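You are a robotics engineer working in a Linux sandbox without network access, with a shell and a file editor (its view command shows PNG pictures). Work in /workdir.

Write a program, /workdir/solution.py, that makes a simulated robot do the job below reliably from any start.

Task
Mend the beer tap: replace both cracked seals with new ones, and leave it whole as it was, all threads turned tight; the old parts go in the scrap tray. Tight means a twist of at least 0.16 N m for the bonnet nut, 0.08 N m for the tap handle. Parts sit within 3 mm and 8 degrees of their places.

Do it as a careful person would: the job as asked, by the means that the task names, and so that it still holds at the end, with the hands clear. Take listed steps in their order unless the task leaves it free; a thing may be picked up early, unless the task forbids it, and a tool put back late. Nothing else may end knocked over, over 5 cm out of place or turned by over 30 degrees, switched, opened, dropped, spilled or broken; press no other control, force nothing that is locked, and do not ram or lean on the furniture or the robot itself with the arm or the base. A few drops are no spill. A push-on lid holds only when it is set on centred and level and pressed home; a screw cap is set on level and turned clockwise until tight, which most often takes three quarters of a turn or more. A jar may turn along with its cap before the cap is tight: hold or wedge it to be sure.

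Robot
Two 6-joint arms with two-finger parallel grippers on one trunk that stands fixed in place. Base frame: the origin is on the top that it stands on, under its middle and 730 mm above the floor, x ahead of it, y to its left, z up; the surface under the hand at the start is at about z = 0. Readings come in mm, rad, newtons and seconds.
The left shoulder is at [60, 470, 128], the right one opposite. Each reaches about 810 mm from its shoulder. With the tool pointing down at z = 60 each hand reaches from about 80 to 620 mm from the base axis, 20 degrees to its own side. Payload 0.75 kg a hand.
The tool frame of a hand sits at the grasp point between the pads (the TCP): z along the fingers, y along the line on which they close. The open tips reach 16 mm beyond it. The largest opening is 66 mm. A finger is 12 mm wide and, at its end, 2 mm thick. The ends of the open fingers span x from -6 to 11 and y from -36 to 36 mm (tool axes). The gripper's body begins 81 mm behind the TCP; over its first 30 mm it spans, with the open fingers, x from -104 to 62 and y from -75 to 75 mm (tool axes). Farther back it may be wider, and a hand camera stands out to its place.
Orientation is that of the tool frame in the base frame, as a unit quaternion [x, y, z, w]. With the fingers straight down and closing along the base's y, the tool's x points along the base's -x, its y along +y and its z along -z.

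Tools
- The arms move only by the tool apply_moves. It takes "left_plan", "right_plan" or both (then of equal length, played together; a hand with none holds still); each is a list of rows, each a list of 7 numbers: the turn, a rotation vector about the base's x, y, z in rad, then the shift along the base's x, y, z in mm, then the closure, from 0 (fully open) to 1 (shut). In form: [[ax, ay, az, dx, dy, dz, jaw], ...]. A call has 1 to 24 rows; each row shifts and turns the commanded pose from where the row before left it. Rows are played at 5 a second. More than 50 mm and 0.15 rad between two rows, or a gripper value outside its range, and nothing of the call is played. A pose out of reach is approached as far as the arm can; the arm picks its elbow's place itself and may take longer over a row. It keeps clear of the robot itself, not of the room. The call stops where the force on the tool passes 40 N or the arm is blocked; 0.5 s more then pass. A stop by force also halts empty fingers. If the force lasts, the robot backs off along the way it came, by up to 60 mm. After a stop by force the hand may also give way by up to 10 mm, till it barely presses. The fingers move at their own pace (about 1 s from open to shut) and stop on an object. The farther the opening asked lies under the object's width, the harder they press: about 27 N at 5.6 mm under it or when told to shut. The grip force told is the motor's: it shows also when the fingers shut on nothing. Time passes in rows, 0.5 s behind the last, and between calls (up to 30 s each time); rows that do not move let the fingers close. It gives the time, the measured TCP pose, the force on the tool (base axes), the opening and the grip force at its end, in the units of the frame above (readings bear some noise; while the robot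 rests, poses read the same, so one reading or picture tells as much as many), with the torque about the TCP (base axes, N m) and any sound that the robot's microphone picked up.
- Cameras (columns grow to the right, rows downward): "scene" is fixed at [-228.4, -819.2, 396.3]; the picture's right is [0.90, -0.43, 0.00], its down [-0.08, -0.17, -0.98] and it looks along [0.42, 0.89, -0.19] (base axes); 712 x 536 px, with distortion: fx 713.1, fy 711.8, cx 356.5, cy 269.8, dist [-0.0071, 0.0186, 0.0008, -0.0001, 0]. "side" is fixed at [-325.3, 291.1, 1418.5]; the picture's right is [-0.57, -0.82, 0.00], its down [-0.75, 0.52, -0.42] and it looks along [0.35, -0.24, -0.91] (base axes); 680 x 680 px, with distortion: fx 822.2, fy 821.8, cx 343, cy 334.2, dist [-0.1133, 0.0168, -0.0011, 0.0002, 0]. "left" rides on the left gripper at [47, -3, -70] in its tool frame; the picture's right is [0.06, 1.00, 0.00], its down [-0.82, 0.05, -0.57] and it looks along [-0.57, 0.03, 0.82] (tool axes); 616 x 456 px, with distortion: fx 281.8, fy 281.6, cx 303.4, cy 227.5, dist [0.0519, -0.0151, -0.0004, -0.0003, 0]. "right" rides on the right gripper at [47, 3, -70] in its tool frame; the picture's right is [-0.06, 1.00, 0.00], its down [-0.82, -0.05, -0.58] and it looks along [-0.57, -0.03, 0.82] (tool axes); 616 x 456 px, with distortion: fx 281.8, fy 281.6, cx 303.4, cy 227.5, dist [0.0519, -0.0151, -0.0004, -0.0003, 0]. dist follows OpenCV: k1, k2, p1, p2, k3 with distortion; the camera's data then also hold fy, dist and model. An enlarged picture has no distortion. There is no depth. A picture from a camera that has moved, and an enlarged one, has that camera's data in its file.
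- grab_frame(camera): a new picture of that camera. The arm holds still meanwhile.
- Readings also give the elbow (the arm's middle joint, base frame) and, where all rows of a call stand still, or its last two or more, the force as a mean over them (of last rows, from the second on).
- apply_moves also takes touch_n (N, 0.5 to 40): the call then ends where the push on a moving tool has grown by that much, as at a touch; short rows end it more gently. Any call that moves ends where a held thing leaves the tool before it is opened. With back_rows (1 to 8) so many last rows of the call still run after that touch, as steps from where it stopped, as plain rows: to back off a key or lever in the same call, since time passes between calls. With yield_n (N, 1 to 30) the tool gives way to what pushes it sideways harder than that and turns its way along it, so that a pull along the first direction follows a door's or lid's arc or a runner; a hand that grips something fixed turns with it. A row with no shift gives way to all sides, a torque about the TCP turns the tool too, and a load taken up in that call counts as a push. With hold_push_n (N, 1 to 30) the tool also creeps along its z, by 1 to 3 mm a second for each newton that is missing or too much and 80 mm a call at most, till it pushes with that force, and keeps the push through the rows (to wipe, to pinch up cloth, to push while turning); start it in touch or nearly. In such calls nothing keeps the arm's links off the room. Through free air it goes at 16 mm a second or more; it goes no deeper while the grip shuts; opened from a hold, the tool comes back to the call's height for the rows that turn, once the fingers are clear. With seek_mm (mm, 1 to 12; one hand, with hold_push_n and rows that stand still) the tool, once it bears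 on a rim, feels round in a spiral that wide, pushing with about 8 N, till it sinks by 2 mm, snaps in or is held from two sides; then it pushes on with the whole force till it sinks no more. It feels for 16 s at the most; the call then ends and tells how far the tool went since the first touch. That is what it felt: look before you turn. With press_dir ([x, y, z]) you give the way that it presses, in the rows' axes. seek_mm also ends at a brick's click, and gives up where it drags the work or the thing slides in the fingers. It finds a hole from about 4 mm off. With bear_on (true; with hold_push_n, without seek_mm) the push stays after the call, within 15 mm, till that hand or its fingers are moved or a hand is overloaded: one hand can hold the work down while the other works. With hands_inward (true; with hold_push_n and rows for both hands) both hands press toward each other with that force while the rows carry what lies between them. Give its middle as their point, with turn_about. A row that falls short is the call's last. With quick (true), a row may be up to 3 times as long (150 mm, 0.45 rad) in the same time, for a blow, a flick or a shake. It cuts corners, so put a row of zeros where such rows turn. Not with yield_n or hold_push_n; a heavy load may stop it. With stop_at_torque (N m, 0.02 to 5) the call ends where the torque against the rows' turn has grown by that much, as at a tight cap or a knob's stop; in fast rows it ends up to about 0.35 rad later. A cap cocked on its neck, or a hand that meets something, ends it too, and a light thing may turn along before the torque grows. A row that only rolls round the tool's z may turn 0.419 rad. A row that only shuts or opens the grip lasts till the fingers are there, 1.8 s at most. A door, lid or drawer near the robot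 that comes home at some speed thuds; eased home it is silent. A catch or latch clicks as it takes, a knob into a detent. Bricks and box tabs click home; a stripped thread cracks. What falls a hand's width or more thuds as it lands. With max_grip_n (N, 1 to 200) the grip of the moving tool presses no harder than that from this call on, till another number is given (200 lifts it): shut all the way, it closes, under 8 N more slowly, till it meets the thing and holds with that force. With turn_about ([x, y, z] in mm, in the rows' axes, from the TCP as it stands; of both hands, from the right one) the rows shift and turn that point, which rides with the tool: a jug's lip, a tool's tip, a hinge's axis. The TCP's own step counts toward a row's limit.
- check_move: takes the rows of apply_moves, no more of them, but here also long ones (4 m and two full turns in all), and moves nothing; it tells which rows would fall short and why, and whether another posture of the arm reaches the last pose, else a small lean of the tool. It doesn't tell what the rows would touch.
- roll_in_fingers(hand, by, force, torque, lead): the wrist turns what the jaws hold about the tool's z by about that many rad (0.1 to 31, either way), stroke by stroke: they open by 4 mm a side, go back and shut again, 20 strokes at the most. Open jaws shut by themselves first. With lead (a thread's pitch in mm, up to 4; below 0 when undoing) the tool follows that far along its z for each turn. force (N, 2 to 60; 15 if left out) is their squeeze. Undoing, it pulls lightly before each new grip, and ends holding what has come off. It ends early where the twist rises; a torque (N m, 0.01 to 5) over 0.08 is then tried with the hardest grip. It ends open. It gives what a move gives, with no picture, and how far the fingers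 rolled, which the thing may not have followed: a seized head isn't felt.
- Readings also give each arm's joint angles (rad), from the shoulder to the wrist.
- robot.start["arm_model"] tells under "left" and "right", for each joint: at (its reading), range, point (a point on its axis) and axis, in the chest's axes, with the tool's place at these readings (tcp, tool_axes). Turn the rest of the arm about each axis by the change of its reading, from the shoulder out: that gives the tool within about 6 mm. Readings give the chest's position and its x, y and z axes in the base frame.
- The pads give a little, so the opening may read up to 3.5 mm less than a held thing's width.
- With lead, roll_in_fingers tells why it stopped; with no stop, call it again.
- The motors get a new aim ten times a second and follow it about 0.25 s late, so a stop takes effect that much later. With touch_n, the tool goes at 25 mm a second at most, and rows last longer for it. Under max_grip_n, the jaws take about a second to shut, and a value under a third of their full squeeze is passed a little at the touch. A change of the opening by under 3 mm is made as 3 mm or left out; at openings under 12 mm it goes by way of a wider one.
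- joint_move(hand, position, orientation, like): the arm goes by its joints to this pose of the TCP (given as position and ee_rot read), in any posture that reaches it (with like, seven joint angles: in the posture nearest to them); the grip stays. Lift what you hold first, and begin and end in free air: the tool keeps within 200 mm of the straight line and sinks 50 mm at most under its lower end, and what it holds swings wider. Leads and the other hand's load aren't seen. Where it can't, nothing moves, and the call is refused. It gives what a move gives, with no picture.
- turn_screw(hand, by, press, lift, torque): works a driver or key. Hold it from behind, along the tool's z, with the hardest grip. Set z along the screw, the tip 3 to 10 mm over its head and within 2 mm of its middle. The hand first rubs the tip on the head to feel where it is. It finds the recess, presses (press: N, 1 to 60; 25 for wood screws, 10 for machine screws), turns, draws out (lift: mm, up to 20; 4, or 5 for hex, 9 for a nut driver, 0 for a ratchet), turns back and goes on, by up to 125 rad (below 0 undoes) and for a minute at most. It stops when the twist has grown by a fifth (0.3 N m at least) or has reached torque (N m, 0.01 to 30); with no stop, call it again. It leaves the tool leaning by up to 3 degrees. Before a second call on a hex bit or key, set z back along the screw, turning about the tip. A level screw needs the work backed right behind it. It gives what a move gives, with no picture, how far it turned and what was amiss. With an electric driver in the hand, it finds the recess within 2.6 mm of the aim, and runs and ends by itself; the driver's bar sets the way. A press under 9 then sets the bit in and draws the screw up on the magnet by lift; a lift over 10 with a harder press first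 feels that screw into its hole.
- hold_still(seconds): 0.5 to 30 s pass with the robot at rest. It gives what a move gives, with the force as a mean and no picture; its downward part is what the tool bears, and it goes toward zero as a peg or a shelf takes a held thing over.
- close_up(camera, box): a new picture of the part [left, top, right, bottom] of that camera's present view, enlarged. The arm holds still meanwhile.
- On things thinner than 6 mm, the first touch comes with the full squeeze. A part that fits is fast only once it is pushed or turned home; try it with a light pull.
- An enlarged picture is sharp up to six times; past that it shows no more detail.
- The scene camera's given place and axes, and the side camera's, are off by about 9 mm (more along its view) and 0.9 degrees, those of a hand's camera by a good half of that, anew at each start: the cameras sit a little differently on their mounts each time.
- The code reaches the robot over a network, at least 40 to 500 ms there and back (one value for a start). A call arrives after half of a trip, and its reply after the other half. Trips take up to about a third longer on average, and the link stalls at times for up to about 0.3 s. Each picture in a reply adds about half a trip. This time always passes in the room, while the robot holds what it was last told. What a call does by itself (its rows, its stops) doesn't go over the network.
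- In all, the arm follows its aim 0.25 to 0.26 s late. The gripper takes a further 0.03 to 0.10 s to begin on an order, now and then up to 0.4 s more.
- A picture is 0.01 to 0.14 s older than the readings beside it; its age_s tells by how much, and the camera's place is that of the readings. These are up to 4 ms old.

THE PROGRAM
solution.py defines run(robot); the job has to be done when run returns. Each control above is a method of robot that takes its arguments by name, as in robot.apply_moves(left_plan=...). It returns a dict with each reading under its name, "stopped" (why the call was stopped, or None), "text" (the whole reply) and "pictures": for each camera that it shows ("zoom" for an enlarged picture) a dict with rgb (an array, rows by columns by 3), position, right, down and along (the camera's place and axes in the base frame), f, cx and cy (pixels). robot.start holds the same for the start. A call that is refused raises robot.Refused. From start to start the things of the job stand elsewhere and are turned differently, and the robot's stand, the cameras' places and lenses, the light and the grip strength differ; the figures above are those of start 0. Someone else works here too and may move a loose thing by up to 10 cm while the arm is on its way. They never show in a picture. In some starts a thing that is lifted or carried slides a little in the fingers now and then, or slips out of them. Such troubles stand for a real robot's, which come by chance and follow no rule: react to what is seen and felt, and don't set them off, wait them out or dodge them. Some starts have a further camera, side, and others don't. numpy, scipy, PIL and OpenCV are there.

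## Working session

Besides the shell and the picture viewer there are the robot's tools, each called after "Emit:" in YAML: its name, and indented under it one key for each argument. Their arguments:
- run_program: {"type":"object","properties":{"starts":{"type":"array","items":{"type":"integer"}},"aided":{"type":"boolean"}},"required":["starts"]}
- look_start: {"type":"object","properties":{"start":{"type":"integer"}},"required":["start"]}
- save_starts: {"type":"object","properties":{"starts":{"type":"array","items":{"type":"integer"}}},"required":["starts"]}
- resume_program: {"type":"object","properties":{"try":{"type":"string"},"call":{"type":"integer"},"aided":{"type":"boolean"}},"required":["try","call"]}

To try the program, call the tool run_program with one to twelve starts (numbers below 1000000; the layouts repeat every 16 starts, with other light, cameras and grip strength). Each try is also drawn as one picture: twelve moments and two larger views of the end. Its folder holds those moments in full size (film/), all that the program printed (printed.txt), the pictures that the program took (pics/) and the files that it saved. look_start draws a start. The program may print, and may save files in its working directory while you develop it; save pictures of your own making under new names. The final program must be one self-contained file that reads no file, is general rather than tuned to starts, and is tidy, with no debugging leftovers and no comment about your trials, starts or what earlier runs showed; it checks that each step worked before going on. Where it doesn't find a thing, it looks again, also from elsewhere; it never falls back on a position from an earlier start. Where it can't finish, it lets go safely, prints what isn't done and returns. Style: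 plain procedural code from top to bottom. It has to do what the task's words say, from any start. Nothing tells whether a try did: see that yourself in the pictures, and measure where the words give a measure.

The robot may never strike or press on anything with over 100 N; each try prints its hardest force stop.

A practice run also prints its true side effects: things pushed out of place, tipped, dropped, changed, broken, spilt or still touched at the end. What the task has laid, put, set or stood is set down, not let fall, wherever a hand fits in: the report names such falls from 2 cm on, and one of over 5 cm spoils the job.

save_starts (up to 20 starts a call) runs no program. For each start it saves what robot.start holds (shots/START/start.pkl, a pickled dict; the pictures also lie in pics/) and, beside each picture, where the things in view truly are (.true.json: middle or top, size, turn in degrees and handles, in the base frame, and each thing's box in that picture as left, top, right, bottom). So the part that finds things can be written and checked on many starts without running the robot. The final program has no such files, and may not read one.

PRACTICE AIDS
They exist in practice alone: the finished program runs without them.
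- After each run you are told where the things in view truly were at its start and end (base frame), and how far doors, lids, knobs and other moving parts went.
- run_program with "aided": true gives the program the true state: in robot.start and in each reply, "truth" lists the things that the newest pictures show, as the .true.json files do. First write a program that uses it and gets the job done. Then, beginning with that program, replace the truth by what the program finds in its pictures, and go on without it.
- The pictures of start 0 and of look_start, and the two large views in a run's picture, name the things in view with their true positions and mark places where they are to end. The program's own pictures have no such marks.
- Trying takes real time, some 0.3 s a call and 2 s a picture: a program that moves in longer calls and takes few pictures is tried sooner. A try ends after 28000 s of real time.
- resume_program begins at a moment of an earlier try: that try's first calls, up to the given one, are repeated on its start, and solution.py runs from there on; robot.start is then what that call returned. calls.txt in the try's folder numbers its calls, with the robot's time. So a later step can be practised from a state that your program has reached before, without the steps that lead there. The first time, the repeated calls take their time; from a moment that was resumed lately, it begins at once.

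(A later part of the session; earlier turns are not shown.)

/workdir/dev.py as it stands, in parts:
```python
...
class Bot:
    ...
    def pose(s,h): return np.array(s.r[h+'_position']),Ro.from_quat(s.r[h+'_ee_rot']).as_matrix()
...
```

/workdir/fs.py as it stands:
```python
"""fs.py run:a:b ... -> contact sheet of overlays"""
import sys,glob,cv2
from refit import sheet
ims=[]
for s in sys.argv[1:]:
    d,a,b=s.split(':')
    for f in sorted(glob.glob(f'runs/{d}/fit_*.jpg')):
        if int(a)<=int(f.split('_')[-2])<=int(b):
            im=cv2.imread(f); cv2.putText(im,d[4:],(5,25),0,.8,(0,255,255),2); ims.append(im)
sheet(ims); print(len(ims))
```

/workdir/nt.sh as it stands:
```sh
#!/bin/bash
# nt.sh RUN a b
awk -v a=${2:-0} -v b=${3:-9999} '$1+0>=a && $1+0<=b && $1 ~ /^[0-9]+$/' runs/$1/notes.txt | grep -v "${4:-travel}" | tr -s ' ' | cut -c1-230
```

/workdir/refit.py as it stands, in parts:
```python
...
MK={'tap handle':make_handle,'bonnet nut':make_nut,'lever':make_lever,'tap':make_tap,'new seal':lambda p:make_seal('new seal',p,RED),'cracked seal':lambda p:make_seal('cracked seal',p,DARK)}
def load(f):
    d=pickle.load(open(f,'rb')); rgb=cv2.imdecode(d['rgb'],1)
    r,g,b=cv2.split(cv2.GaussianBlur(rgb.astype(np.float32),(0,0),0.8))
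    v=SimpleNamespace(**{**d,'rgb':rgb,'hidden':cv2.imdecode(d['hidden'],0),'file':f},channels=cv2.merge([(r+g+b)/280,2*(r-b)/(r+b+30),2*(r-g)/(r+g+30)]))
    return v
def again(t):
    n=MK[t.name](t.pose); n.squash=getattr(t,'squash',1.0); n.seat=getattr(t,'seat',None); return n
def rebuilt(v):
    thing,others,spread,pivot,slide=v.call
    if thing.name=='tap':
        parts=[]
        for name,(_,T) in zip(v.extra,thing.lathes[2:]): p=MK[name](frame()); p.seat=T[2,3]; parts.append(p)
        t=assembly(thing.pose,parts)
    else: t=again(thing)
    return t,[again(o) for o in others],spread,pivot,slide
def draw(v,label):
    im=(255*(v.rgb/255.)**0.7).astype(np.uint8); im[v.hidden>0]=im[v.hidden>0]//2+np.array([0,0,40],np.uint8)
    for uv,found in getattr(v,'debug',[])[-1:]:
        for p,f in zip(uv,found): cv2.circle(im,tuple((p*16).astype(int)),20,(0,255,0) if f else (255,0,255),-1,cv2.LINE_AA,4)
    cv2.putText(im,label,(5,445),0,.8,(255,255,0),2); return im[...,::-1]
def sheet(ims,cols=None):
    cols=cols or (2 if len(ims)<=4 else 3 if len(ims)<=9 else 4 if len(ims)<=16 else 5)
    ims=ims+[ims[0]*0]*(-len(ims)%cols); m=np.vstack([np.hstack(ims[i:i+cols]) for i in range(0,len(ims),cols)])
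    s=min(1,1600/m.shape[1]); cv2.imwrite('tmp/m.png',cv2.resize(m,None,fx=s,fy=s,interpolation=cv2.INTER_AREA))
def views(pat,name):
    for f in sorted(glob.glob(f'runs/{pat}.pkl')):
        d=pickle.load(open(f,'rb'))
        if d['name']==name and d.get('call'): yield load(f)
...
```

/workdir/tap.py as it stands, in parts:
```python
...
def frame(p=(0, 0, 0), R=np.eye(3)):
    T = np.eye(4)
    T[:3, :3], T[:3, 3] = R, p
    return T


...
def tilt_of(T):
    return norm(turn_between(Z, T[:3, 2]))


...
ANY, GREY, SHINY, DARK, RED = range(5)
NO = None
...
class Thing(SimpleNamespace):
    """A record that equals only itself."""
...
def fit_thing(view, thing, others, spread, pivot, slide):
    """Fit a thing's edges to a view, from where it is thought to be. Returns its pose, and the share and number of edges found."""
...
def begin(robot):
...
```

Emit:
run_program:
  starts: [0,1,3,6,9,10]
  aided: true

```text
start 0: the program ran to its end; ended at 1042 s after 491 calls; force stops 0; side effects: none; picture: runs/047_start0/film.png
truly, at the start (base frame, mm): new seal middle [105.0, 112.0, 5.0], turned 77.0 degrees; tap lever middle [125.0, -50.0, 109.0], turned -90.0 degrees; new seal middle [159.0, -115.0, 11.0], turned -80.0 degrees; bonnet nut middle [125.0, -50.0, 103.0], turned -90.0 degrees; tap handle middle [125.0, -50.0, 175.0], turned -90.0 degrees; scrap tray middle [77.0, -318.0, 13.0], turned -82.0 degrees; leaflet middle [359.0, 35.0, 133.0], turned -88.0 degrees; spares block middle [196.0, 199.0, 8.0], turned -78.0 degrees
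truly, at the end (base frame, mm): new seal middle [124.0, -50.0, 93.0], turned 116.0 degrees; tap lever middle [126.0, -50.0, 109.0], turned -88.0 degrees; new seal middle [125.0, -51.0, 113.0], turned -139.0 degrees; bonnet nut middle [125.0, -50.0, 103.0], turned 118.0 degrees; tap handle middle [126.0, -50.0, 175.0], turned 75.0 degrees; cracked seal middle [70.0, -293.0, 9.0], turned -44.0 degrees; scrap tray middle [77.0, -318.0, 13.0], turned -82.0 degrees; spares block middle [196.0, 199.0, 8.0], turned -78.0 degrees; leaflet middle [359.0, 35.0, 133.0], turned -88.0 degrees
done 491
232  right arm was stopped on its way: out of reach | 352  bonnet nut doesn't go down on its thread

start 1: the program ran to its end; ended at 317 s after 161 calls; force stops 0; side effects: tap bonnet is still touched; picture: runs/047_start1/film.png
truly, at the start (base frame, mm): new seal middle [215.0, 105.0, 5.0], turned 67.0 degrees; tap lever middle [125.0, 0.0, 109.0], turned -90.0 degrees; new seal middle [203.0, -21.0, 13.0], turned -179.0 degrees; bonnet nut middle [125.0, 0.0, 103.0], turned -90.0 degrees; tap handle middle [125.0, 0.0, 175.0], turned -90.0 degrees; tap scrap top [190.0, -241.0, 4.0], turned -59.0 degrees; leaflet middle [411.0, 43.0, 133.0], turned -89.0 degrees; scrap tray middle [190.0, -241.0, 13.0], turned -59.0 degrees; spares block middle [201.0, 243.0, 8.0], turned -68.0 degrees
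truly, at the end (base frame, mm): new seal middle [215.0, 105.0, 5.0], turned 67.0 degrees; tap lever middle [125.0, -1.0, 109.0], turned -88.0 degrees; new seal middle [203.0, -21.0, 13.0], turned -179.0 degrees; bonnet nut middle [123.0, 3.0, 288.0], turned -125.0 degrees; tap handle middle [121.0, -125.0, 35.0], turned -172.0 degrees; cracked seal middle [125.0, 0.0, 93.0], turned -90.0 degrees; cracked seal middle [125.0, -1.0, 113.0], turned -95.0 degrees; tap scrap top [190.0, -241.0, 4.0], turned -59.0 degrees; spares block middle [201.0, 243.0, 8.0], turned -68.0 degrees; leaflet middle [411.0, 43.0, 133.0], turned -89.0 degrees; scrap tray middle [190.0, -241.0, 13.0], turned -59.0 degrees
161 ['94 == 2 unscrew the bonnet nut'] Trouble('there is no way to bring the bonnet nut to its place') 
141 re is no way to bring the bonnet nut to its place | 145 re is no way to bring the bonnet nut to its place | 149 re is no way to bring the bonnet nut to its place | 153 re is no way to bring the bonnet nut to its place | 157 re is no way to bring the bonnet nut to its place | 161 re is no way to bring the bonnet nut to its place

start 3: the program ran to its end; ended at 676 s after 349 calls; force stops 0; side effects: none; picture: runs/047_start3/film.png
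truly, at the start (base frame, mm): new seal middle [317.0, 185.0, 5.0], turned 43.0 degrees; tap lever middle [175.0, 0.0, 109.0], turned -90.0 degrees; new seal middle [81.0, 6.0, 5.0], turned -64.0 degrees; bonnet nut middle [175.0, 0.0, 103.0], turned -90.0 degrees; tap handle middle [175.0, 0.0, 175.0], turned -90.0 degrees; tap scrap top [175.0, -274.0, 4.0], turned -107.0 degrees; leaflet middle [469.0, 99.0, 133.0], turned -90.0 degrees; spares block middle [215.0, 199.0, 8.0], turned -106.0 degrees; scrap tray middle [175.0, -274.0, 13.0], turned -107.0 degrees
truly, at the end (base frame, mm): new seal middle [175.0, -1.0, 93.0], turned 38.0 degrees; tap lever middle [174.0, 0.0, 110.0], turned -88.0 degrees; new seal middle [81.0, 6.0, 5.0], turned -64.0 degrees; bonnet nut middle [264.0, -120.0, 20.0], turned -128.0 degrees; tap handle middle [175.0, -118.0, 35.0], turned -176.0 degrees; cracked seal middle [179.0, -308.0, 9.0], turned -101.0 degrees; cracked seal middle [186.0, -258.0, 9.0], turned -88.0 degrees; tap scrap top [175.0, -275.0, 4.0], turned -107.0 degrees; spares block middle [215.0, 199.0, 8.0], turned -106.0 degrees; scrap tray middle [175.0, -275.0, 13.0], turned -107.0 degrees; leaflet middle [469.0, 99.0, 133.0], turned -90.0 degrees
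349 ['303 == 9 fit the upper new seal'] Trouble("the left hand can't get at the upper new seal") 
304  left hand can't get at the upper new seal | 313  left hand can't get at the upper new seal | 322  left hand can't get at the upper new seal | 331  left hand can't get at the upper new seal | 340  left hand can't get at the upper new seal | 349  left hand can't get at the upper new seal

start 6: the program ran to its end; ended at 1185 s after 601 calls; force stops 0; side effects: none; picture: runs/047_start6/film.png
truly, at the start (base frame, mm): new seal middle [304.0, 284.0, 5.0], turned -72.0 degrees; tap lever middle [275.0, -50.0, 109.0], turned -90.0 degrees; new seal middle [174.0, 6.0, 5.0], turned -10.0 degrees; bonnet nut middle [275.0, -50.0, 103.0], turned -90.0 degrees; tap handle middle [275.0, -50.0, 175.0], turned -90.0 degrees; tap scrap top [292.0, -284.0, 4.0], turned -63.0 degrees; spares block middle [190.0, 137.0, 8.0], turned -55.0 degrees; scrap tray middle [292.0, -284.0, 13.0], turned -63.0 degrees; leaflet middle [535.0, -81.0, 133.0], turned -76.0 degrees
truly, at the end (base frame, mm): new seal middle [275.0, -50.0, 113.0], turned 3.0 degrees; tap lever middle [274.0, -50.0, 109.0], turned -94.0 degrees; new seal middle [275.0, -51.0, 93.0], turned -25.0 degrees; bonnet nut middle [275.0, -50.0, 103.0], turned 118.0 degrees; tap handle middle [274.0, -50.0, 175.0], turned 67.0 degrees; cracked seal middle [276.0, -248.0, 9.0], turned -145.0 degrees; cracked seal middle [288.0, -283.0, 9.0], turned -89.0 degrees; tap scrap top [292.0, -284.0, 4.0], turned -63.0 degrees; scrap tray middle [292.0, -284.0, 13.0], turned -63.0 degrees; spares block middle [190.0, 137.0, 8.0], turned -55.0 degrees; leaflet middle [535.0, -81.0, 133.0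], turned -76.0 degrees
done 601
219  lower cracked seal has slipped out of the fingers | 332  upper new seal isn't in the fingers | 371  bonnet nut doesn't go down on its thread | 418  bonnet nut doesn't go down on its thread | 458  bonnet nut doesn't go down on its thread

start 9: the program ran to its end; ended at 1326 s after 617 calls; force stops 0; side effects: none; picture: runs/047_start9/film.png
truly, at the start (base frame, mm): new seal middle [261.0, 200.0, 5.0], turned -57.0 degrees; tap lever middle [175.0, -50.0, 109.0], turned -90.0 degrees; new seal middle [258.0, -23.0, 13.0], turned 24.0 degrees; bonnet nut middle [175.0, -50.0, 103.0], turned -90.0 degrees; tap handle middle [175.0, -50.0, 175.0], turned -90.0 degrees; tap scrap top [217.0, -260.0, 4.0], turned -80.0 degrees; leaflet middle [426.0, -15.0, 133.0], turned -84.0 degrees; scrap tray middle [217.0, -260.0, 13.0], turned -80.0 degrees; spares block middle [120.0, 61.0, 8.0], turned -115.0 degrees
truly, at the end (base frame, mm): new seal middle [261.0, 200.0, 5.0], turned -57.0 degrees; tap lever middle [174.0, -52.0, 110.0], turned -94.0 degrees; new seal middle [258.0, -23.0, 13.0], turned 24.0 degrees; bonnet nut middle [178.0, -153.0, 20.0], turned -164.0 degrees; tap handle middle [110.0, -148.0, 35.0], turned -165.0 degrees; cracked seal middle [175.0, -50.0, 93.0], turned -90.0 degrees; cracked seal middle [173.0, -53.0, 114.0], turned -95.0 degrees; tap scrap top [217.0, -260.0, 4.0], turned -80.0 degrees; scrap tray middle [217.0, -260.0, 13.0], turned -80.0 degrees; leaflet middle [426.0, -15.0, 133.0], turned -84.0 degrees; spares block middle [120.0, 61.0, 8.0], turned -115.0 degrees
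617 ['149 == 3 scrap the upper cracked seal'] Trouble("the upper cracked seal can't be found") 
155  upper cracked seal isn't where it was | 244  right arm was stopped on its way: out of reach | 344  upper cracked seal can't be found | 434  upper cracked seal can't be found | 527  upper cracked seal can't be found | 617  upper cracked seal can't be found

start 10: the program ran to its end; ended at 431 s after 237 calls; force stops 0; side effects: none; picture: runs/047_start10/film.png
truly, at the start (base frame, mm): new seal middle [354.0, 111.0, 11.0], turned 109.0 degrees; tap lever middle [275.0, 50.0, 109.0], turned -90.0 degrees; new seal middle [145.0, 49.0, 5.0], turned -161.0 degrees; bonnet nut middle [275.0, 50.0, 103.0], turned -90.0 degrees; tap handle middle [275.0, 50.0, 175.0], turned -90.0 degrees; tap scrap top [275.0, -165.0, 4.0], turned -58.0 degrees; scrap tray middle [275.0, -165.0, 13.0], turned -58.0 degrees; spares block middle [238.0, 242.0, 8.0], turned -58.0 degrees; leaflet middle [542.0, 112.0, 133.0], turned -93.0 degrees
truly, at the end (base frame, mm): new seal middle [354.0, 111.0, 11.0], turned 109.0 degrees; tap lever middle [274.0, 50.0, 109.0], turned -84.0 degrees; new seal middle [145.0, 49.0, 5.0], turned -161.0 degrees; bonnet nut middle [359.0, 200.0, 20.0], turned 33.0 degrees; tap handle middle [188.0, 137.0, 35.0], turned -24.0 degrees; cracked seal middle [275.0, 50.0, 93.0], turned -90.0 degrees; cracked seal middle [274.0, 51.0, 113.0], turned -85.0 degrees; tap scrap top [275.0, -165.0, 4.0], turned -58.0 degrees; spares block middle [238.0, 242.0, 8.0], turned -58.0 degrees; scrap tray middle [275.0, -165.0, 13.0], turned -58.0 degrees; leaflet middle [542.0, 112.0, 133.0], turned -93.0 degrees
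237 ['150 == 3 scrap the upper cracked seal'] Trouble("the upper cracked seal isn't where it was") 
157  upper cracked seal isn't where it was | 173  upper cracked seal isn't where it was | 189  upper cracked seal isn't where it was | 205  upper cracked seal isn't where it was | 221  upper cracked seal isn't where it was | 237  upper cracked seal isn't where it was
```

```bash
cd /workdir; ./nt.sh 047_start10 150 175; python fs.py 047_start10:150:175 047_start9:149:175
```

```text
150 loose bonnet nut 0.91 [359.7 199.9 2.6] 0 9
150 TRUTH [(w seal,354,111,11,109,36),( lever,274,50,109,-84,1),(w seal,145,49,5,-161,0),(et nut,359,200,20,33,0),(handle,188,137,35,-24,0)]
150 == 3 scrap the upper cracked seal
153 tray [5.0 -2.5 0.0]
153 TAKE right upper cracked seal
154 grip 12.09 [8.0 0.1 -0.0 -89.6]
156 tap right 0.76 254 [1.4 -4.1 1.6] [-0.6 0.8 -1.2]
157 part upper cracked seal 0.00 [0.4 2.9 0.0] [0.3 -0.6 0.0]
157 TROUBLE the upper cracked seal isn't where it was
161 FIND upper cracked seal
165 tap left 0.78 315 [0.1 0.2 2.8] [0.0 0.0 -0.1]
166 part upper cracked seal 0.56 [-0.4 0.9 -1.5] [-0.5 -0.3 0.0]
169 tray [-2.5 -5.0 0.0]
169 TAKE right upper cracked seal
170 grip 12.45 [7.5 -0.2 0.0 -89.6]
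172 tap right 0.77 264 [0.2 -0.1 -0.5] [-0.2 0.1 -0.1]
173 part upper cracked seal 0.00 [0.2 2.1 -0.0] [0.2 -0.0 0.0]
173 TROUBLE the upper cracked seal isn't where it was
17
```

View /workdir/tmp/m.png

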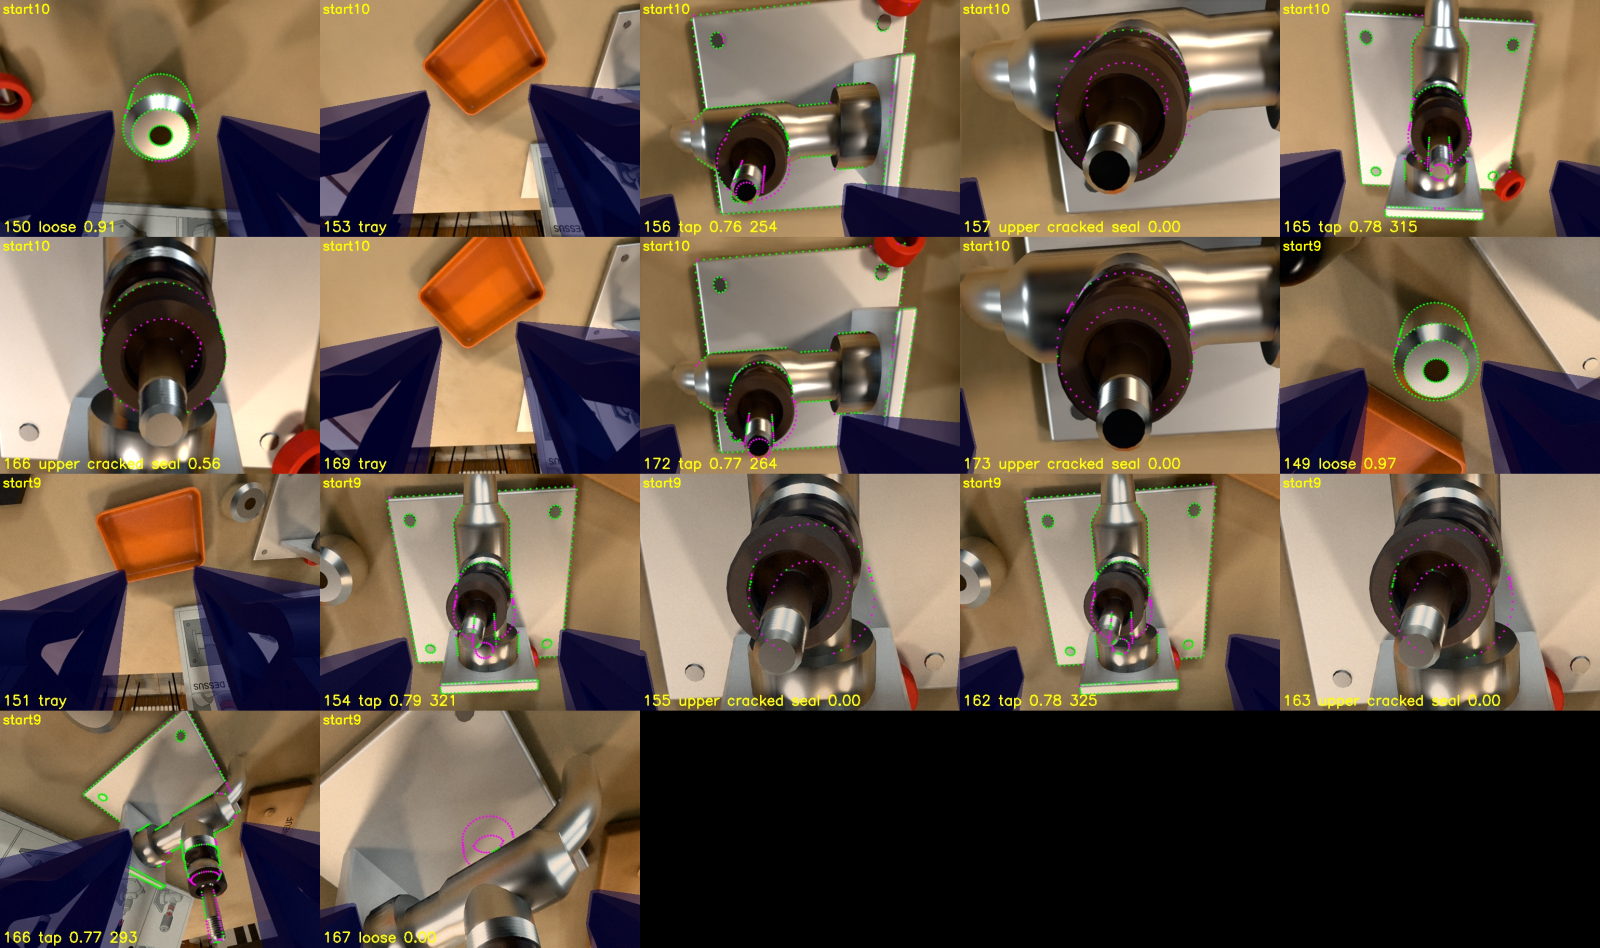

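```bash
cd /workdir; sed -n 30,60p refit.py; ls runs/047_start*/view* | wc -l; python - <<'EOT'
import glob,pickle,cv2,numpy as np
fs=[]
for f in sorted(glob.glob('runs/047_start*/view_*')):
    d=pickle.load(open(f,'rb'))
    if 'cracked' in d['name']: fs.append((f,d))
print(len(fs))
ims=[]
for want in ['047_start10/view_0157','047_start9/view_0155','047_start0','047_start3','047_start6']:
    L=[(f,d) for f,d in fs if want in f]
    for f,d in (L[:1] if 'view' in want else [L[1],L[-5]]):
        rgb=cv2.imdecode(d['rgb'],1).astype(np.float32)
        r,g,b=cv2.split(cv2.GaussianBlur(rgb,(0,0),1.2))
        ch=[rgb[...,::-1],]+[cv2.applyColorMap(np.clip(c*255,0,255).astype(np.uint8),cv2.COLORMAP_JET) for c in ((r+g+b)/280,2*(r-g)/(r+g+10)*1.5)]
        ims.append(np.vstack([cv2.resize(c.astype(np.uint8),(200,148),interpolation=cv2.INTER_AREA) for c in ch]))
cv2.imwrite('tmp/m.png',np.hstack(ims))
EOT
```

```text
def views(pat,name):
    for f in sorted(glob.glob(f'runs/{pat}.pkl')):
        d=pickle.load(open(f,'rb'))
        if d['name']==name and d.get('call'): yield load(f)
if __name__=='__main__':
    ims=[]; below=float(sys.argv[3]) if len(sys.argv)>3 else 2
    for v in views(sys.argv[1],sys.argv[2]):
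        a=rebuilt(v); T,share,n=fit_thing(v,*a); D=inv(a[0].pose)@T
        tag=v.file.split('/')[1]+' '+v.file.split('_')[-2]
        if share<below:
            print(tag,v.label,'->',round(share,2),n,T[:3,3]-a[0].pose[:3,3],np.degrees(rotvec(D[:3,:3]))); ims.append(draw(v,'%s %.2f'%(tag,share)))
    sheet(ims[:20])
595
82
```

View /workdir/tmp/m.png

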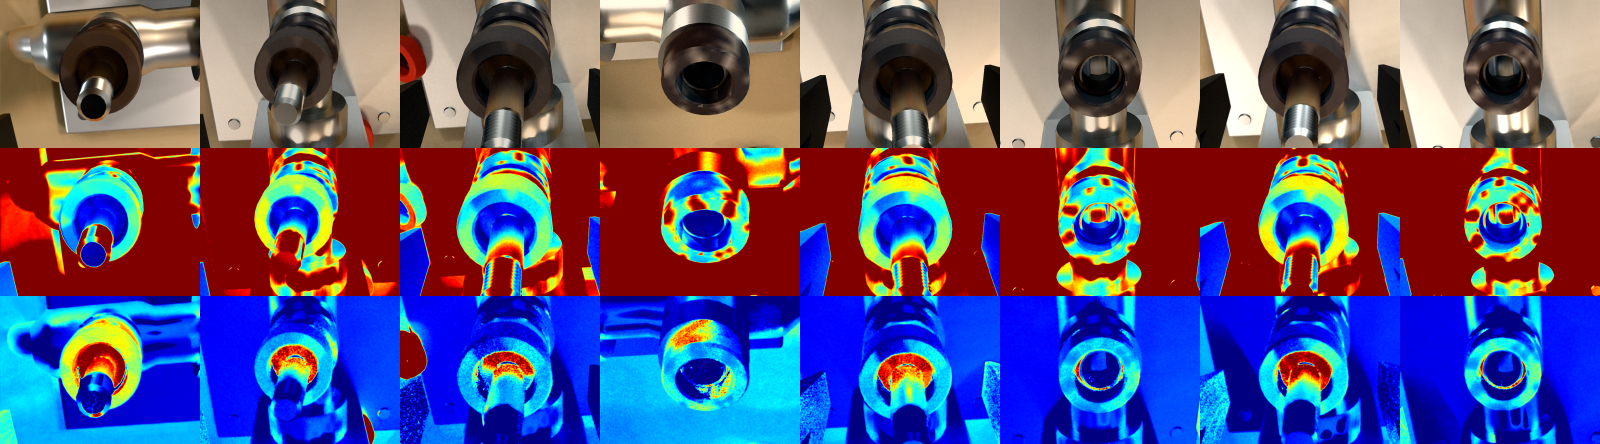

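```bash
cd /workdir; python - <<'EOT'
s=open('refit.py').read()
a=s.index("MK={"); b=s.index("def load")
s=s[:a]+'''def fresh():
    class R:
        start={'pictures':{h:{'f':1,'cx':1,'cy':1,'rgb':np.zeros((1,1,3))} for h in('left','right')}}
    tr,sw=tap.take_readings,tap.swing_to; tap.take_readings=tap.swing_to=lambda *a:None
    j=tap.begin(R); tap.take_readings,tap.swing_to=tr,sw
    return {t.name:t for t in j.parts+[j.tap,j.tray,j.block]}
MK=fresh()
'''+s[b:]
s=s.replace("n=MK[t.name](t.pose); n.squash=getattr(t,'squash',1.0); n.seat=getattr(t,'seat',None); return n","return Thing(**{**vars(MK[t.name]),'pose':t.pose,'squash':t.squash})")
s=s.replace("for name,(_,T) in zip(v.extra,thing.lathes[2:]): p=MK[name](frame()); p.seat=T[2,3]; parts.append(p)","parts=[MK[name] for name in v.extra]")
s=s.replace("if d['name']==name and","if name in d['name'] and")
open('refit.py','w').write(s)
EOT
cat > tmp/scan.py <<'EOT'
import sys; sys.path.insert(0,'/workdir')
from refit import *
V=[v for v in views('047_start*/view_*','cracked') if 'loose' not in v.label or float(v.label.split()[-1])>0.4]
def cat(v):
    p=v.prior; return 'tap' if abs(p[2,3]-88.5)<3 or abs(p[2,3]-108.5)<3 and max(v.call[2][:2])!=0.03 else 'tray' if p[2,3]<8 else 'held'
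print({c:sum(cat(v)==c for v in V) for c in('tap','tray','held')})
for R,H in [(12.5,10),(12.8,10),(13.1,10),(13.4,10),(13.1,10.6)]:
    prof=[(R,0.6,DARK,DARK),(R,H-.6,DARK,NO),(R-.7,H,NO,NO),(8.8,H,NO,NO),(8,H-.6,NO,NO),(8,.6,NO,NO)]
    o={'tap':[],'tray':[],'held':[]}
    for v in V:
        t,oth,sp,pv,sl=rebuilt(v); t.lathes=[(prof,frame())]
        T,s,n=fit_thing(v,t,oth,sp,pv,sl); o[cat(v)].append([s,*(T[:3,3]-t.pose[:3,3])])
    print(R,H,{k:(np.mean(x,0)[[0,3]].round(2).tolist()) for k,x in o.items()})
EOT
python tmp/scan.py
```

```text
{'tap': 28, 'tray': 6, 'held': 12}
12.5 10 {'tap': [0.68, -0.49], 'tray': [0.83, 0.0], 'held': [0.86, -0.56]}
12.8 10 {'tap': [0.54, -0.97], 'tray': [0.39, -0.04], 'held': [0.87, -1.97]}
13.1 10 {'tap': [0.36, -0.27], 'tray': [0.04, -0.01], 'held': [0.45, -1.1]}
13.4 10 {'tap': [0.35, -0.43], 'tray': [0.06, 0.0], 'held': [0.29, -0.27]}
13.1 10.6 {'tap': [0.37, -0.16], 'tray': [0.05, 0.0], 'held': [0.35, -0.42]}
```

```bash
cd /workdir; cat > tmp/scan.py <<'EOT'
import sys; sys.path.insert(0,'/workdir')
from refit import *
V=[v for v in views('047_start*/view_*','cracked') if 'loose' not in v.label or float(v.label.split()[-1])>0.4]
def cat(v):
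    p=v.prior; return 'tap' if abs(p[2,3]-88.5)<3 or abs(p[2,3]-108.5)<3 and max(v.call[2][:2])!=0.03 else 'tray' if p[2,3]<8 else 'held'
R,H=12.5,10
D=DARK
for nm,prof in {'outer':[(R,0.6,D,D),(R,H-.6,D,NO),(R-.7,H,NO,NO),(8.8,H,NO,NO),(8,H-.6,NO,NO),(8,.6,NO,NO)],
   'in8.7':[(R,0.6,D,D),(R,H-.6,D,NO),(R-.7,H,NO,NO),(8.7,H,ANY,NO),(8,H-.6,NO,NO),(8,.6,NO,NO)],
   'in8':[(R,0.6,D,D),(R,H-.6,D,NO),(R-.7,H,NO,NO),(8.7,H,NO,NO),(8,H-.6,ANY,NO),(8,.6,NO,NO)],
   'any':[(R,0.6,SHINY,SHINY),(R,H-.6,SHINY,NO),(R-.7,H,NO,NO),(8.7,H,NO,NO),(8,H-.6,ANY,NO),(8,.6,NO,NO)]}.items():
    o={'tap':[],'tray':[],'held':[]}; ims=[]
    for v in V:
        t,oth,sp,pv,sl=rebuilt(v); t.lathes=[(prof,frame())]
        T,s,n=fit_thing(v,t,oth,sp,pv,sl); o[cat(v)].append([s,*(T[:3,3]-t.pose[:3,3])])
        if cat(v)=='tap': ims.append(draw(v,'%s %.2f'%(v.file[9:-4],s)))
    print(nm,{k:(np.mean(x,0)[[0,3]].round(2).tolist()) for k,x in o.items()})
    print('  ',''.join(str(int(x[0]*9.9)) for x in o['tap']),' '.join('%.1f'%np.hypot(x[1],x[2]) for x in o['tap']))
    if nm==sys.argv[1]: sheet(ims[::2][:15])
EOT
python tmp/scan.py in8
```

```text
outer {'tap': [0.68, -0.49], 'tray': [0.83, 0.0], 'held': [0.86, -0.56]}
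   7776574858584756866777667755 1.9 0.3 1.0 0.1 0.9 1.0 0.2 1.0 0.2 0.9 0.2 0.9 0.2 0.9 0.2 0.8 0.8 0.5 0.1 0.6 0.3 1.1 0.0 0.5 0.1 0.3 3.2 3.3
in8.7 {'tap': [0.55, -0.63], 'tray': [0.71, -0.01], 'held': [0.63, -0.66]}
   6566464646474645555555455555 1.9 0.3 0.6 0.1 1.0 1.0 0.1 1.0 0.1 0.9 0.0 0.9 0.1 0.9 0.2 0.9 0.8 0.6 0.1 0.6 0.3 1.1 0.0 0.5 0.1 0.3 3.2 3.3
in8 {'tap': [0.56, -0.4], 'tray': [0.68, -0.0], 'held': [0.63, -0.41]}
   6665455646464645655665555544 1.9 0.3 0.8 0.1 1.0 0.9 0.2 1.0 0.2 0.9 0.1 0.9 0.2 0.9 0.4 0.8 0.8 0.6 0.1 0.6 0.3 1.1 0.1 0.5 0.1 0.3 3.6 3.4
any {'tap': [0.68, -0.43], 'tray': [0.76, -0.05], 'held': [0.67, -0.51]}
   7665566767676667667766667756 1.9 0.3 0.7 0.1 0.9 0.9 0.1 1.0 0.2 0.9 0.3 0.9 0.3 0.9 0.0 0.7 0.8 0.6 0.0 0.6 0.3 1.1 0.1 0.5 0.1 0.3 3.6 3.4
```

View /workdir/tmp/m.png

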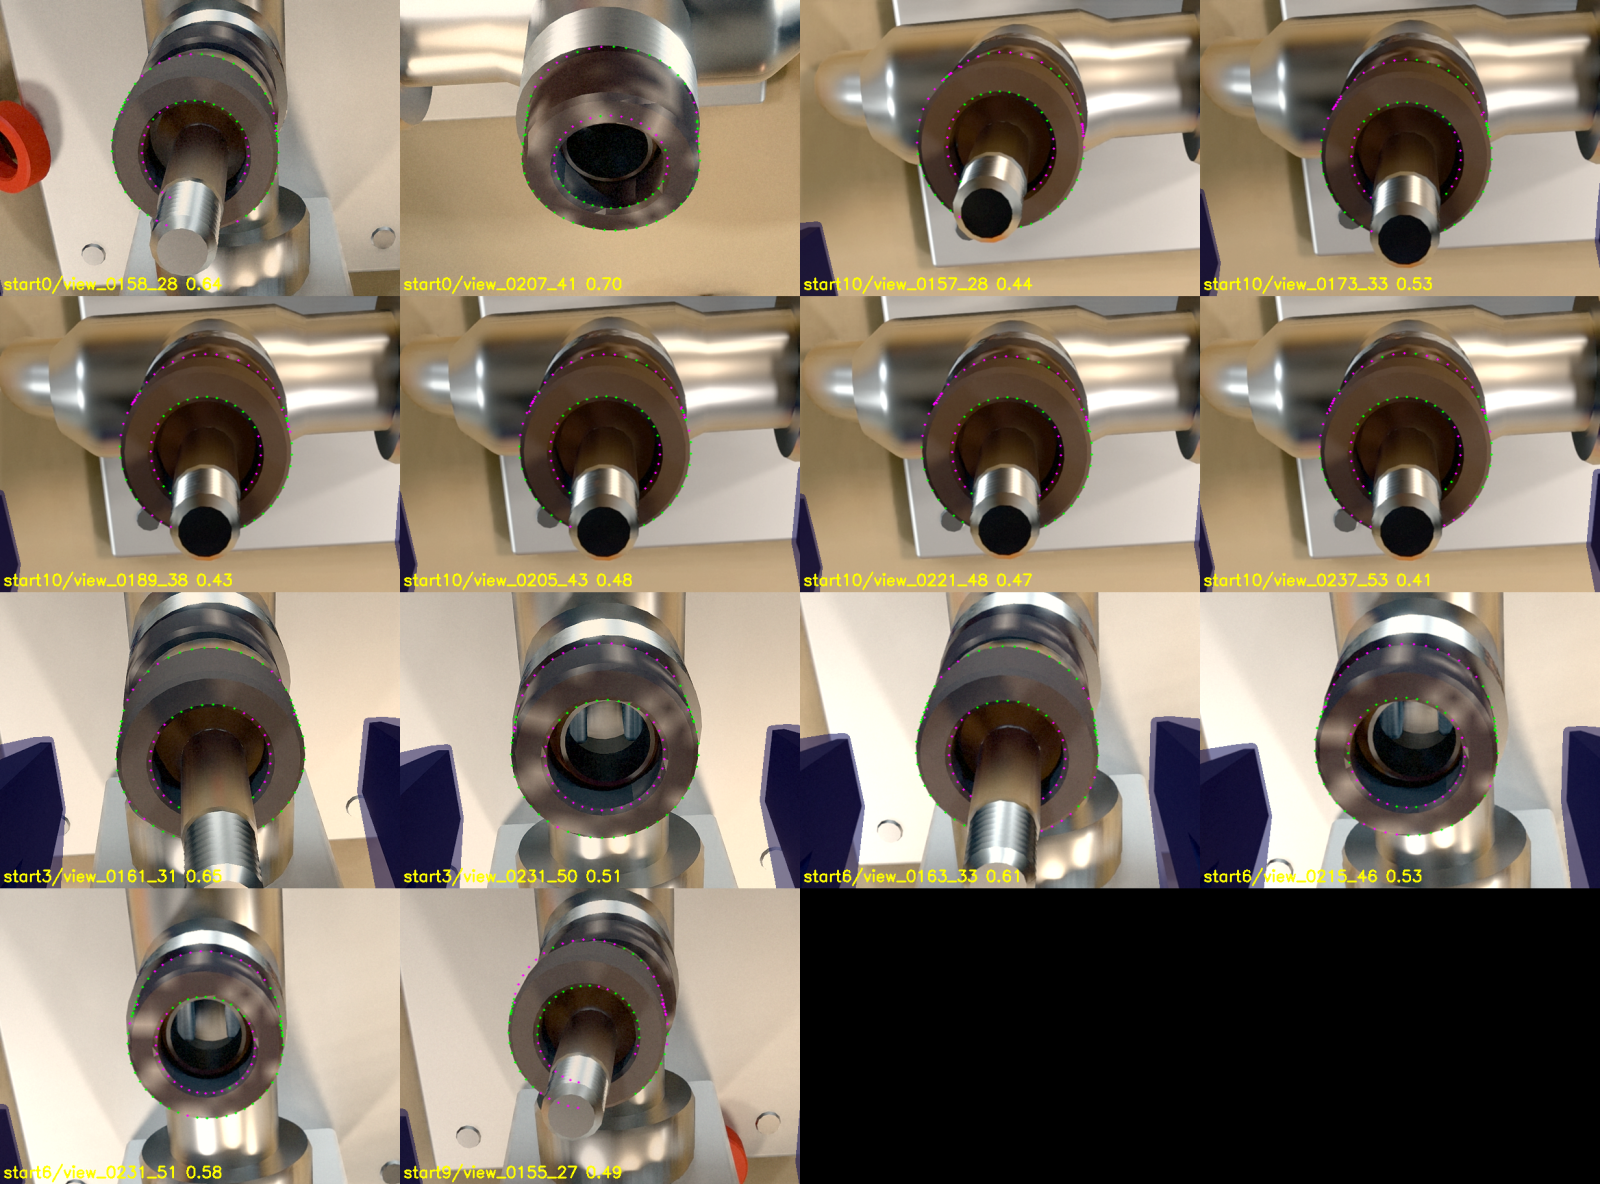

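```bash
cd /workdir; cat > tmp/scan.py <<'EOT'
import sys; sys.path.insert(0,'/workdir')
from refit import *
V=[v for v in views('047_start*/view_*','new seal') if 'loose' not in v.label]
def cat(v):
    p=v.prior; return 'held' if v.call[2][1]==0.03 else 'tap' if p[2,3]>80 else 'table'
R,H=12.5,10
D=RED
for nm,prof in {'outer':[(R,0.6,D,D),(R,H-.6,D,NO),(R-.7,H,NO,NO),(8.8,H,NO,NO),(8,H-.6,NO,NO),(8,.6,NO,NO)],
   'now':[(R,0.6,D,D),(R,H-.6,D,NO),(R-.7,H,NO,NO),(8.7,H,NO,NO),(8,H-.6,D,NO),(8,.6,D,NO)]}.items():
    o={'tap':[],'table':[],'held':[]}; ims=[]
    for v in V:
        t,oth,sp,pv,sl=rebuilt(v); t.lathes=[(prof,frame())]
        T,s,n=fit_thing(v,t,oth,sp,pv,sl); o[cat(v)].append([s,*(T[:3,3]-t.pose[:3,3]),np.degrees(tilt_of(T))])
        if cat(v)=='held': ims.append(draw(v,'%s %.2f'%(v.file[9:-4],s)))
    for k,x in o.items(): print(nm,k,' '.join('%d(%.1f %.1f %.1f|%d)'%(a[0]*10,*a[1:]) for a in x))
    if nm==sys.argv[1]: sheet(ims[:15])
EOT
python tmp/scan.py outer;  ./nt.sh 047_start6 208 224; ./nt.sh 047_start6 320 333;  ./nt.sh 047_start6 362 372; ./nt.sh 047_start0 228 233 xx
```

```text
outer tap 7(-0.2 0.0 -1.1|0) 10(0.1 0.4 -1.2|0) 7(0.6 0.1 -0.9|0) 7(-0.1 -0.2 -1.3|0) 3(-0.1 0.9 -0.4|0)
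outer table 9(-0.4 0.3 0.1|0) 8(-0.2 0.4 0.5|31) 9(1.1 0.4 -0.0|0) 9(-0.2 0.3 0.2|0) 9(0.1 -0.2 -0.0|0) 9(0.1 -1.2 0.8|0)
outer held 10(-0.4 0.3 -0.1|0) 10(0.0 0.0 0.3|0) 7(-0.2 -0.3 -0.4|30) 5(-0.2 0.1 -0.0|0) 6(0.1 -0.0 -0.5|1) 6(-0.1 0.1 0.4|0) 5(-0.1 0.1 -0.4|2) 6(0.0 -0.1 -0.0|0) 9(-0.3 -0.1 -1.2|2) 7(-0.1 -0.0 0.2|0) 4(1.3 -0.2 0.2|2) 2(-0.0 0.5 0.1|1)
now tap 6(-0.2 0.0 -1.1|1) 7(-0.0 0.1 -1.2|2) 7(0.5 0.1 -0.9|1) 6(-0.2 -0.1 -1.3|1) 2(0.1 -1.2 -0.2|0)
now table 8(-0.4 0.3 0.1|0) 6(-0.2 0.4 0.5|31) 6(1.1 0.4 -0.0|0) 8(-0.2 0.3 0.1|0) 7(0.0 -0.2 -0.0|0) 7(0.1 -1.2 0.8|0)
now held 9(-0.3 0.3 -0.1|1) 9(0.0 0.1 0.2|0) 5(-0.2 0.3 -1.0|29) 6(-0.0 -0.1 -0.8|0) 5(-0.0 -0.3 -0.4|3) 5(-0.1 0.1 0.1|0) 5(-0.2 0.1 -0.4|2) 6(0.0 -0.2 -0.1|0) 8(-0.3 -0.2 -1.3|2) 8(0.1 0.0 -0.2|0) 5(1.6 -0.1 0.5|2) 2(0.0 0.5 0.0|1)
209 tap right 0.87 302 [-0.7 -0.7 0.3] [0.1 -0.3 0.1]
210 part lower cracked seal 0.56 [0.7 -0.8 -1.1] [0.4 0.0 -0.0]
213 settled 0 [-1.5 -0.7 2.3] lag [-1.1 0.9 2.7] elbow 1.14 [0.0 0.1 -0.1]
214 tap right 0.85 269 [-0.1 0.1 0.2] [0.0 -0.0 -0.0]
215 part lower cracked seal 0.51 [0.0 -0.0 -0.1] [-0.0 0.0 0.0]
216 settled 0 [-0.0 0.4 0.0] lag [-1.1 1.1 2.8] elbow 1.15 [0.2 -0.2 0.0]
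218 gap 19.90
219 STOP right stopped in row 5 (right hand): the held thing left the tool; the commanded pose is now the measured one
219 TROUBLE the lower cracked seal has slipped out of the fingers
221 FIND lower cracked seal
224 tap right 0.92 345 [0.1 -0.0 -0.0] [0.1 0.1 0.0]
321 settled 1 [-0.1 -0.4 0.1] lag [-0.2 1.5 -2.8] elbow 1.93 [-0.1 0.0 -0.0]
323 pinch 21.40 19.90
325 pinch 21.70 21.30
325 gap 21.30
327 part upper new seal 0.58 [1.6 -0.1 0.5] [0.1 0.8 0.0]
327 in hand [-0.2 -0.1 16.6] [-0.1 -7.4 0.0]
331 settled 2 [0.6 -0.5 4.4] lag [-1.1 2.8 14.0] elbow 0.44 [-1.2 -0.2 -0.2]
332 part upper new seal 0.00 [0.0 0.5 0.0] [-0.0 -0.0 -0.0]
332 in hand [-0.2 -0.1 16.6] [-0.1 -7.4 0.0]
332 TROUBLE the upper new seal isn't in the fingers
370 settled 9 [0.3 0.1 0.8] lag [-3.4 -0.9 -2.8] elbow 1.04 [0.2 0.0 -0.1]
371 down 2.00 [4.2 2.2 20.2] 18.30
371 TROUBLE the bonnet nut doesn't go down on its thread
230 loose lower cracked seal 0.62 [79.4 -342.6 4.3] 2 6
230 TRUTH [(w seal,105,112,5,77,0),( lever,229,356,186,-93,3),(w seal,159,-115,11,-80,31),(et nut,238,-252,20,-121,0),(handle,158,-203,35,-172,0),(d seal,77,-340,9,88,0)]
230 == 7 fit the lower new seal
230 TAKE right lower new seal
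231 grip 8.73 [-0.0 0.0 0.0 -30.0]
231 travel right [112.1 107.1 53.9] via [128.7 128.7 128.7] merit -2.56
232 STOP right ['right hand out of reach, approached as far as the arm canrow 18 (row 18: the arm is stretched; short by 8.0 mm and 0.0 rad)']
232 TROUBLE the right arm was stopped on its way: out of reach
```

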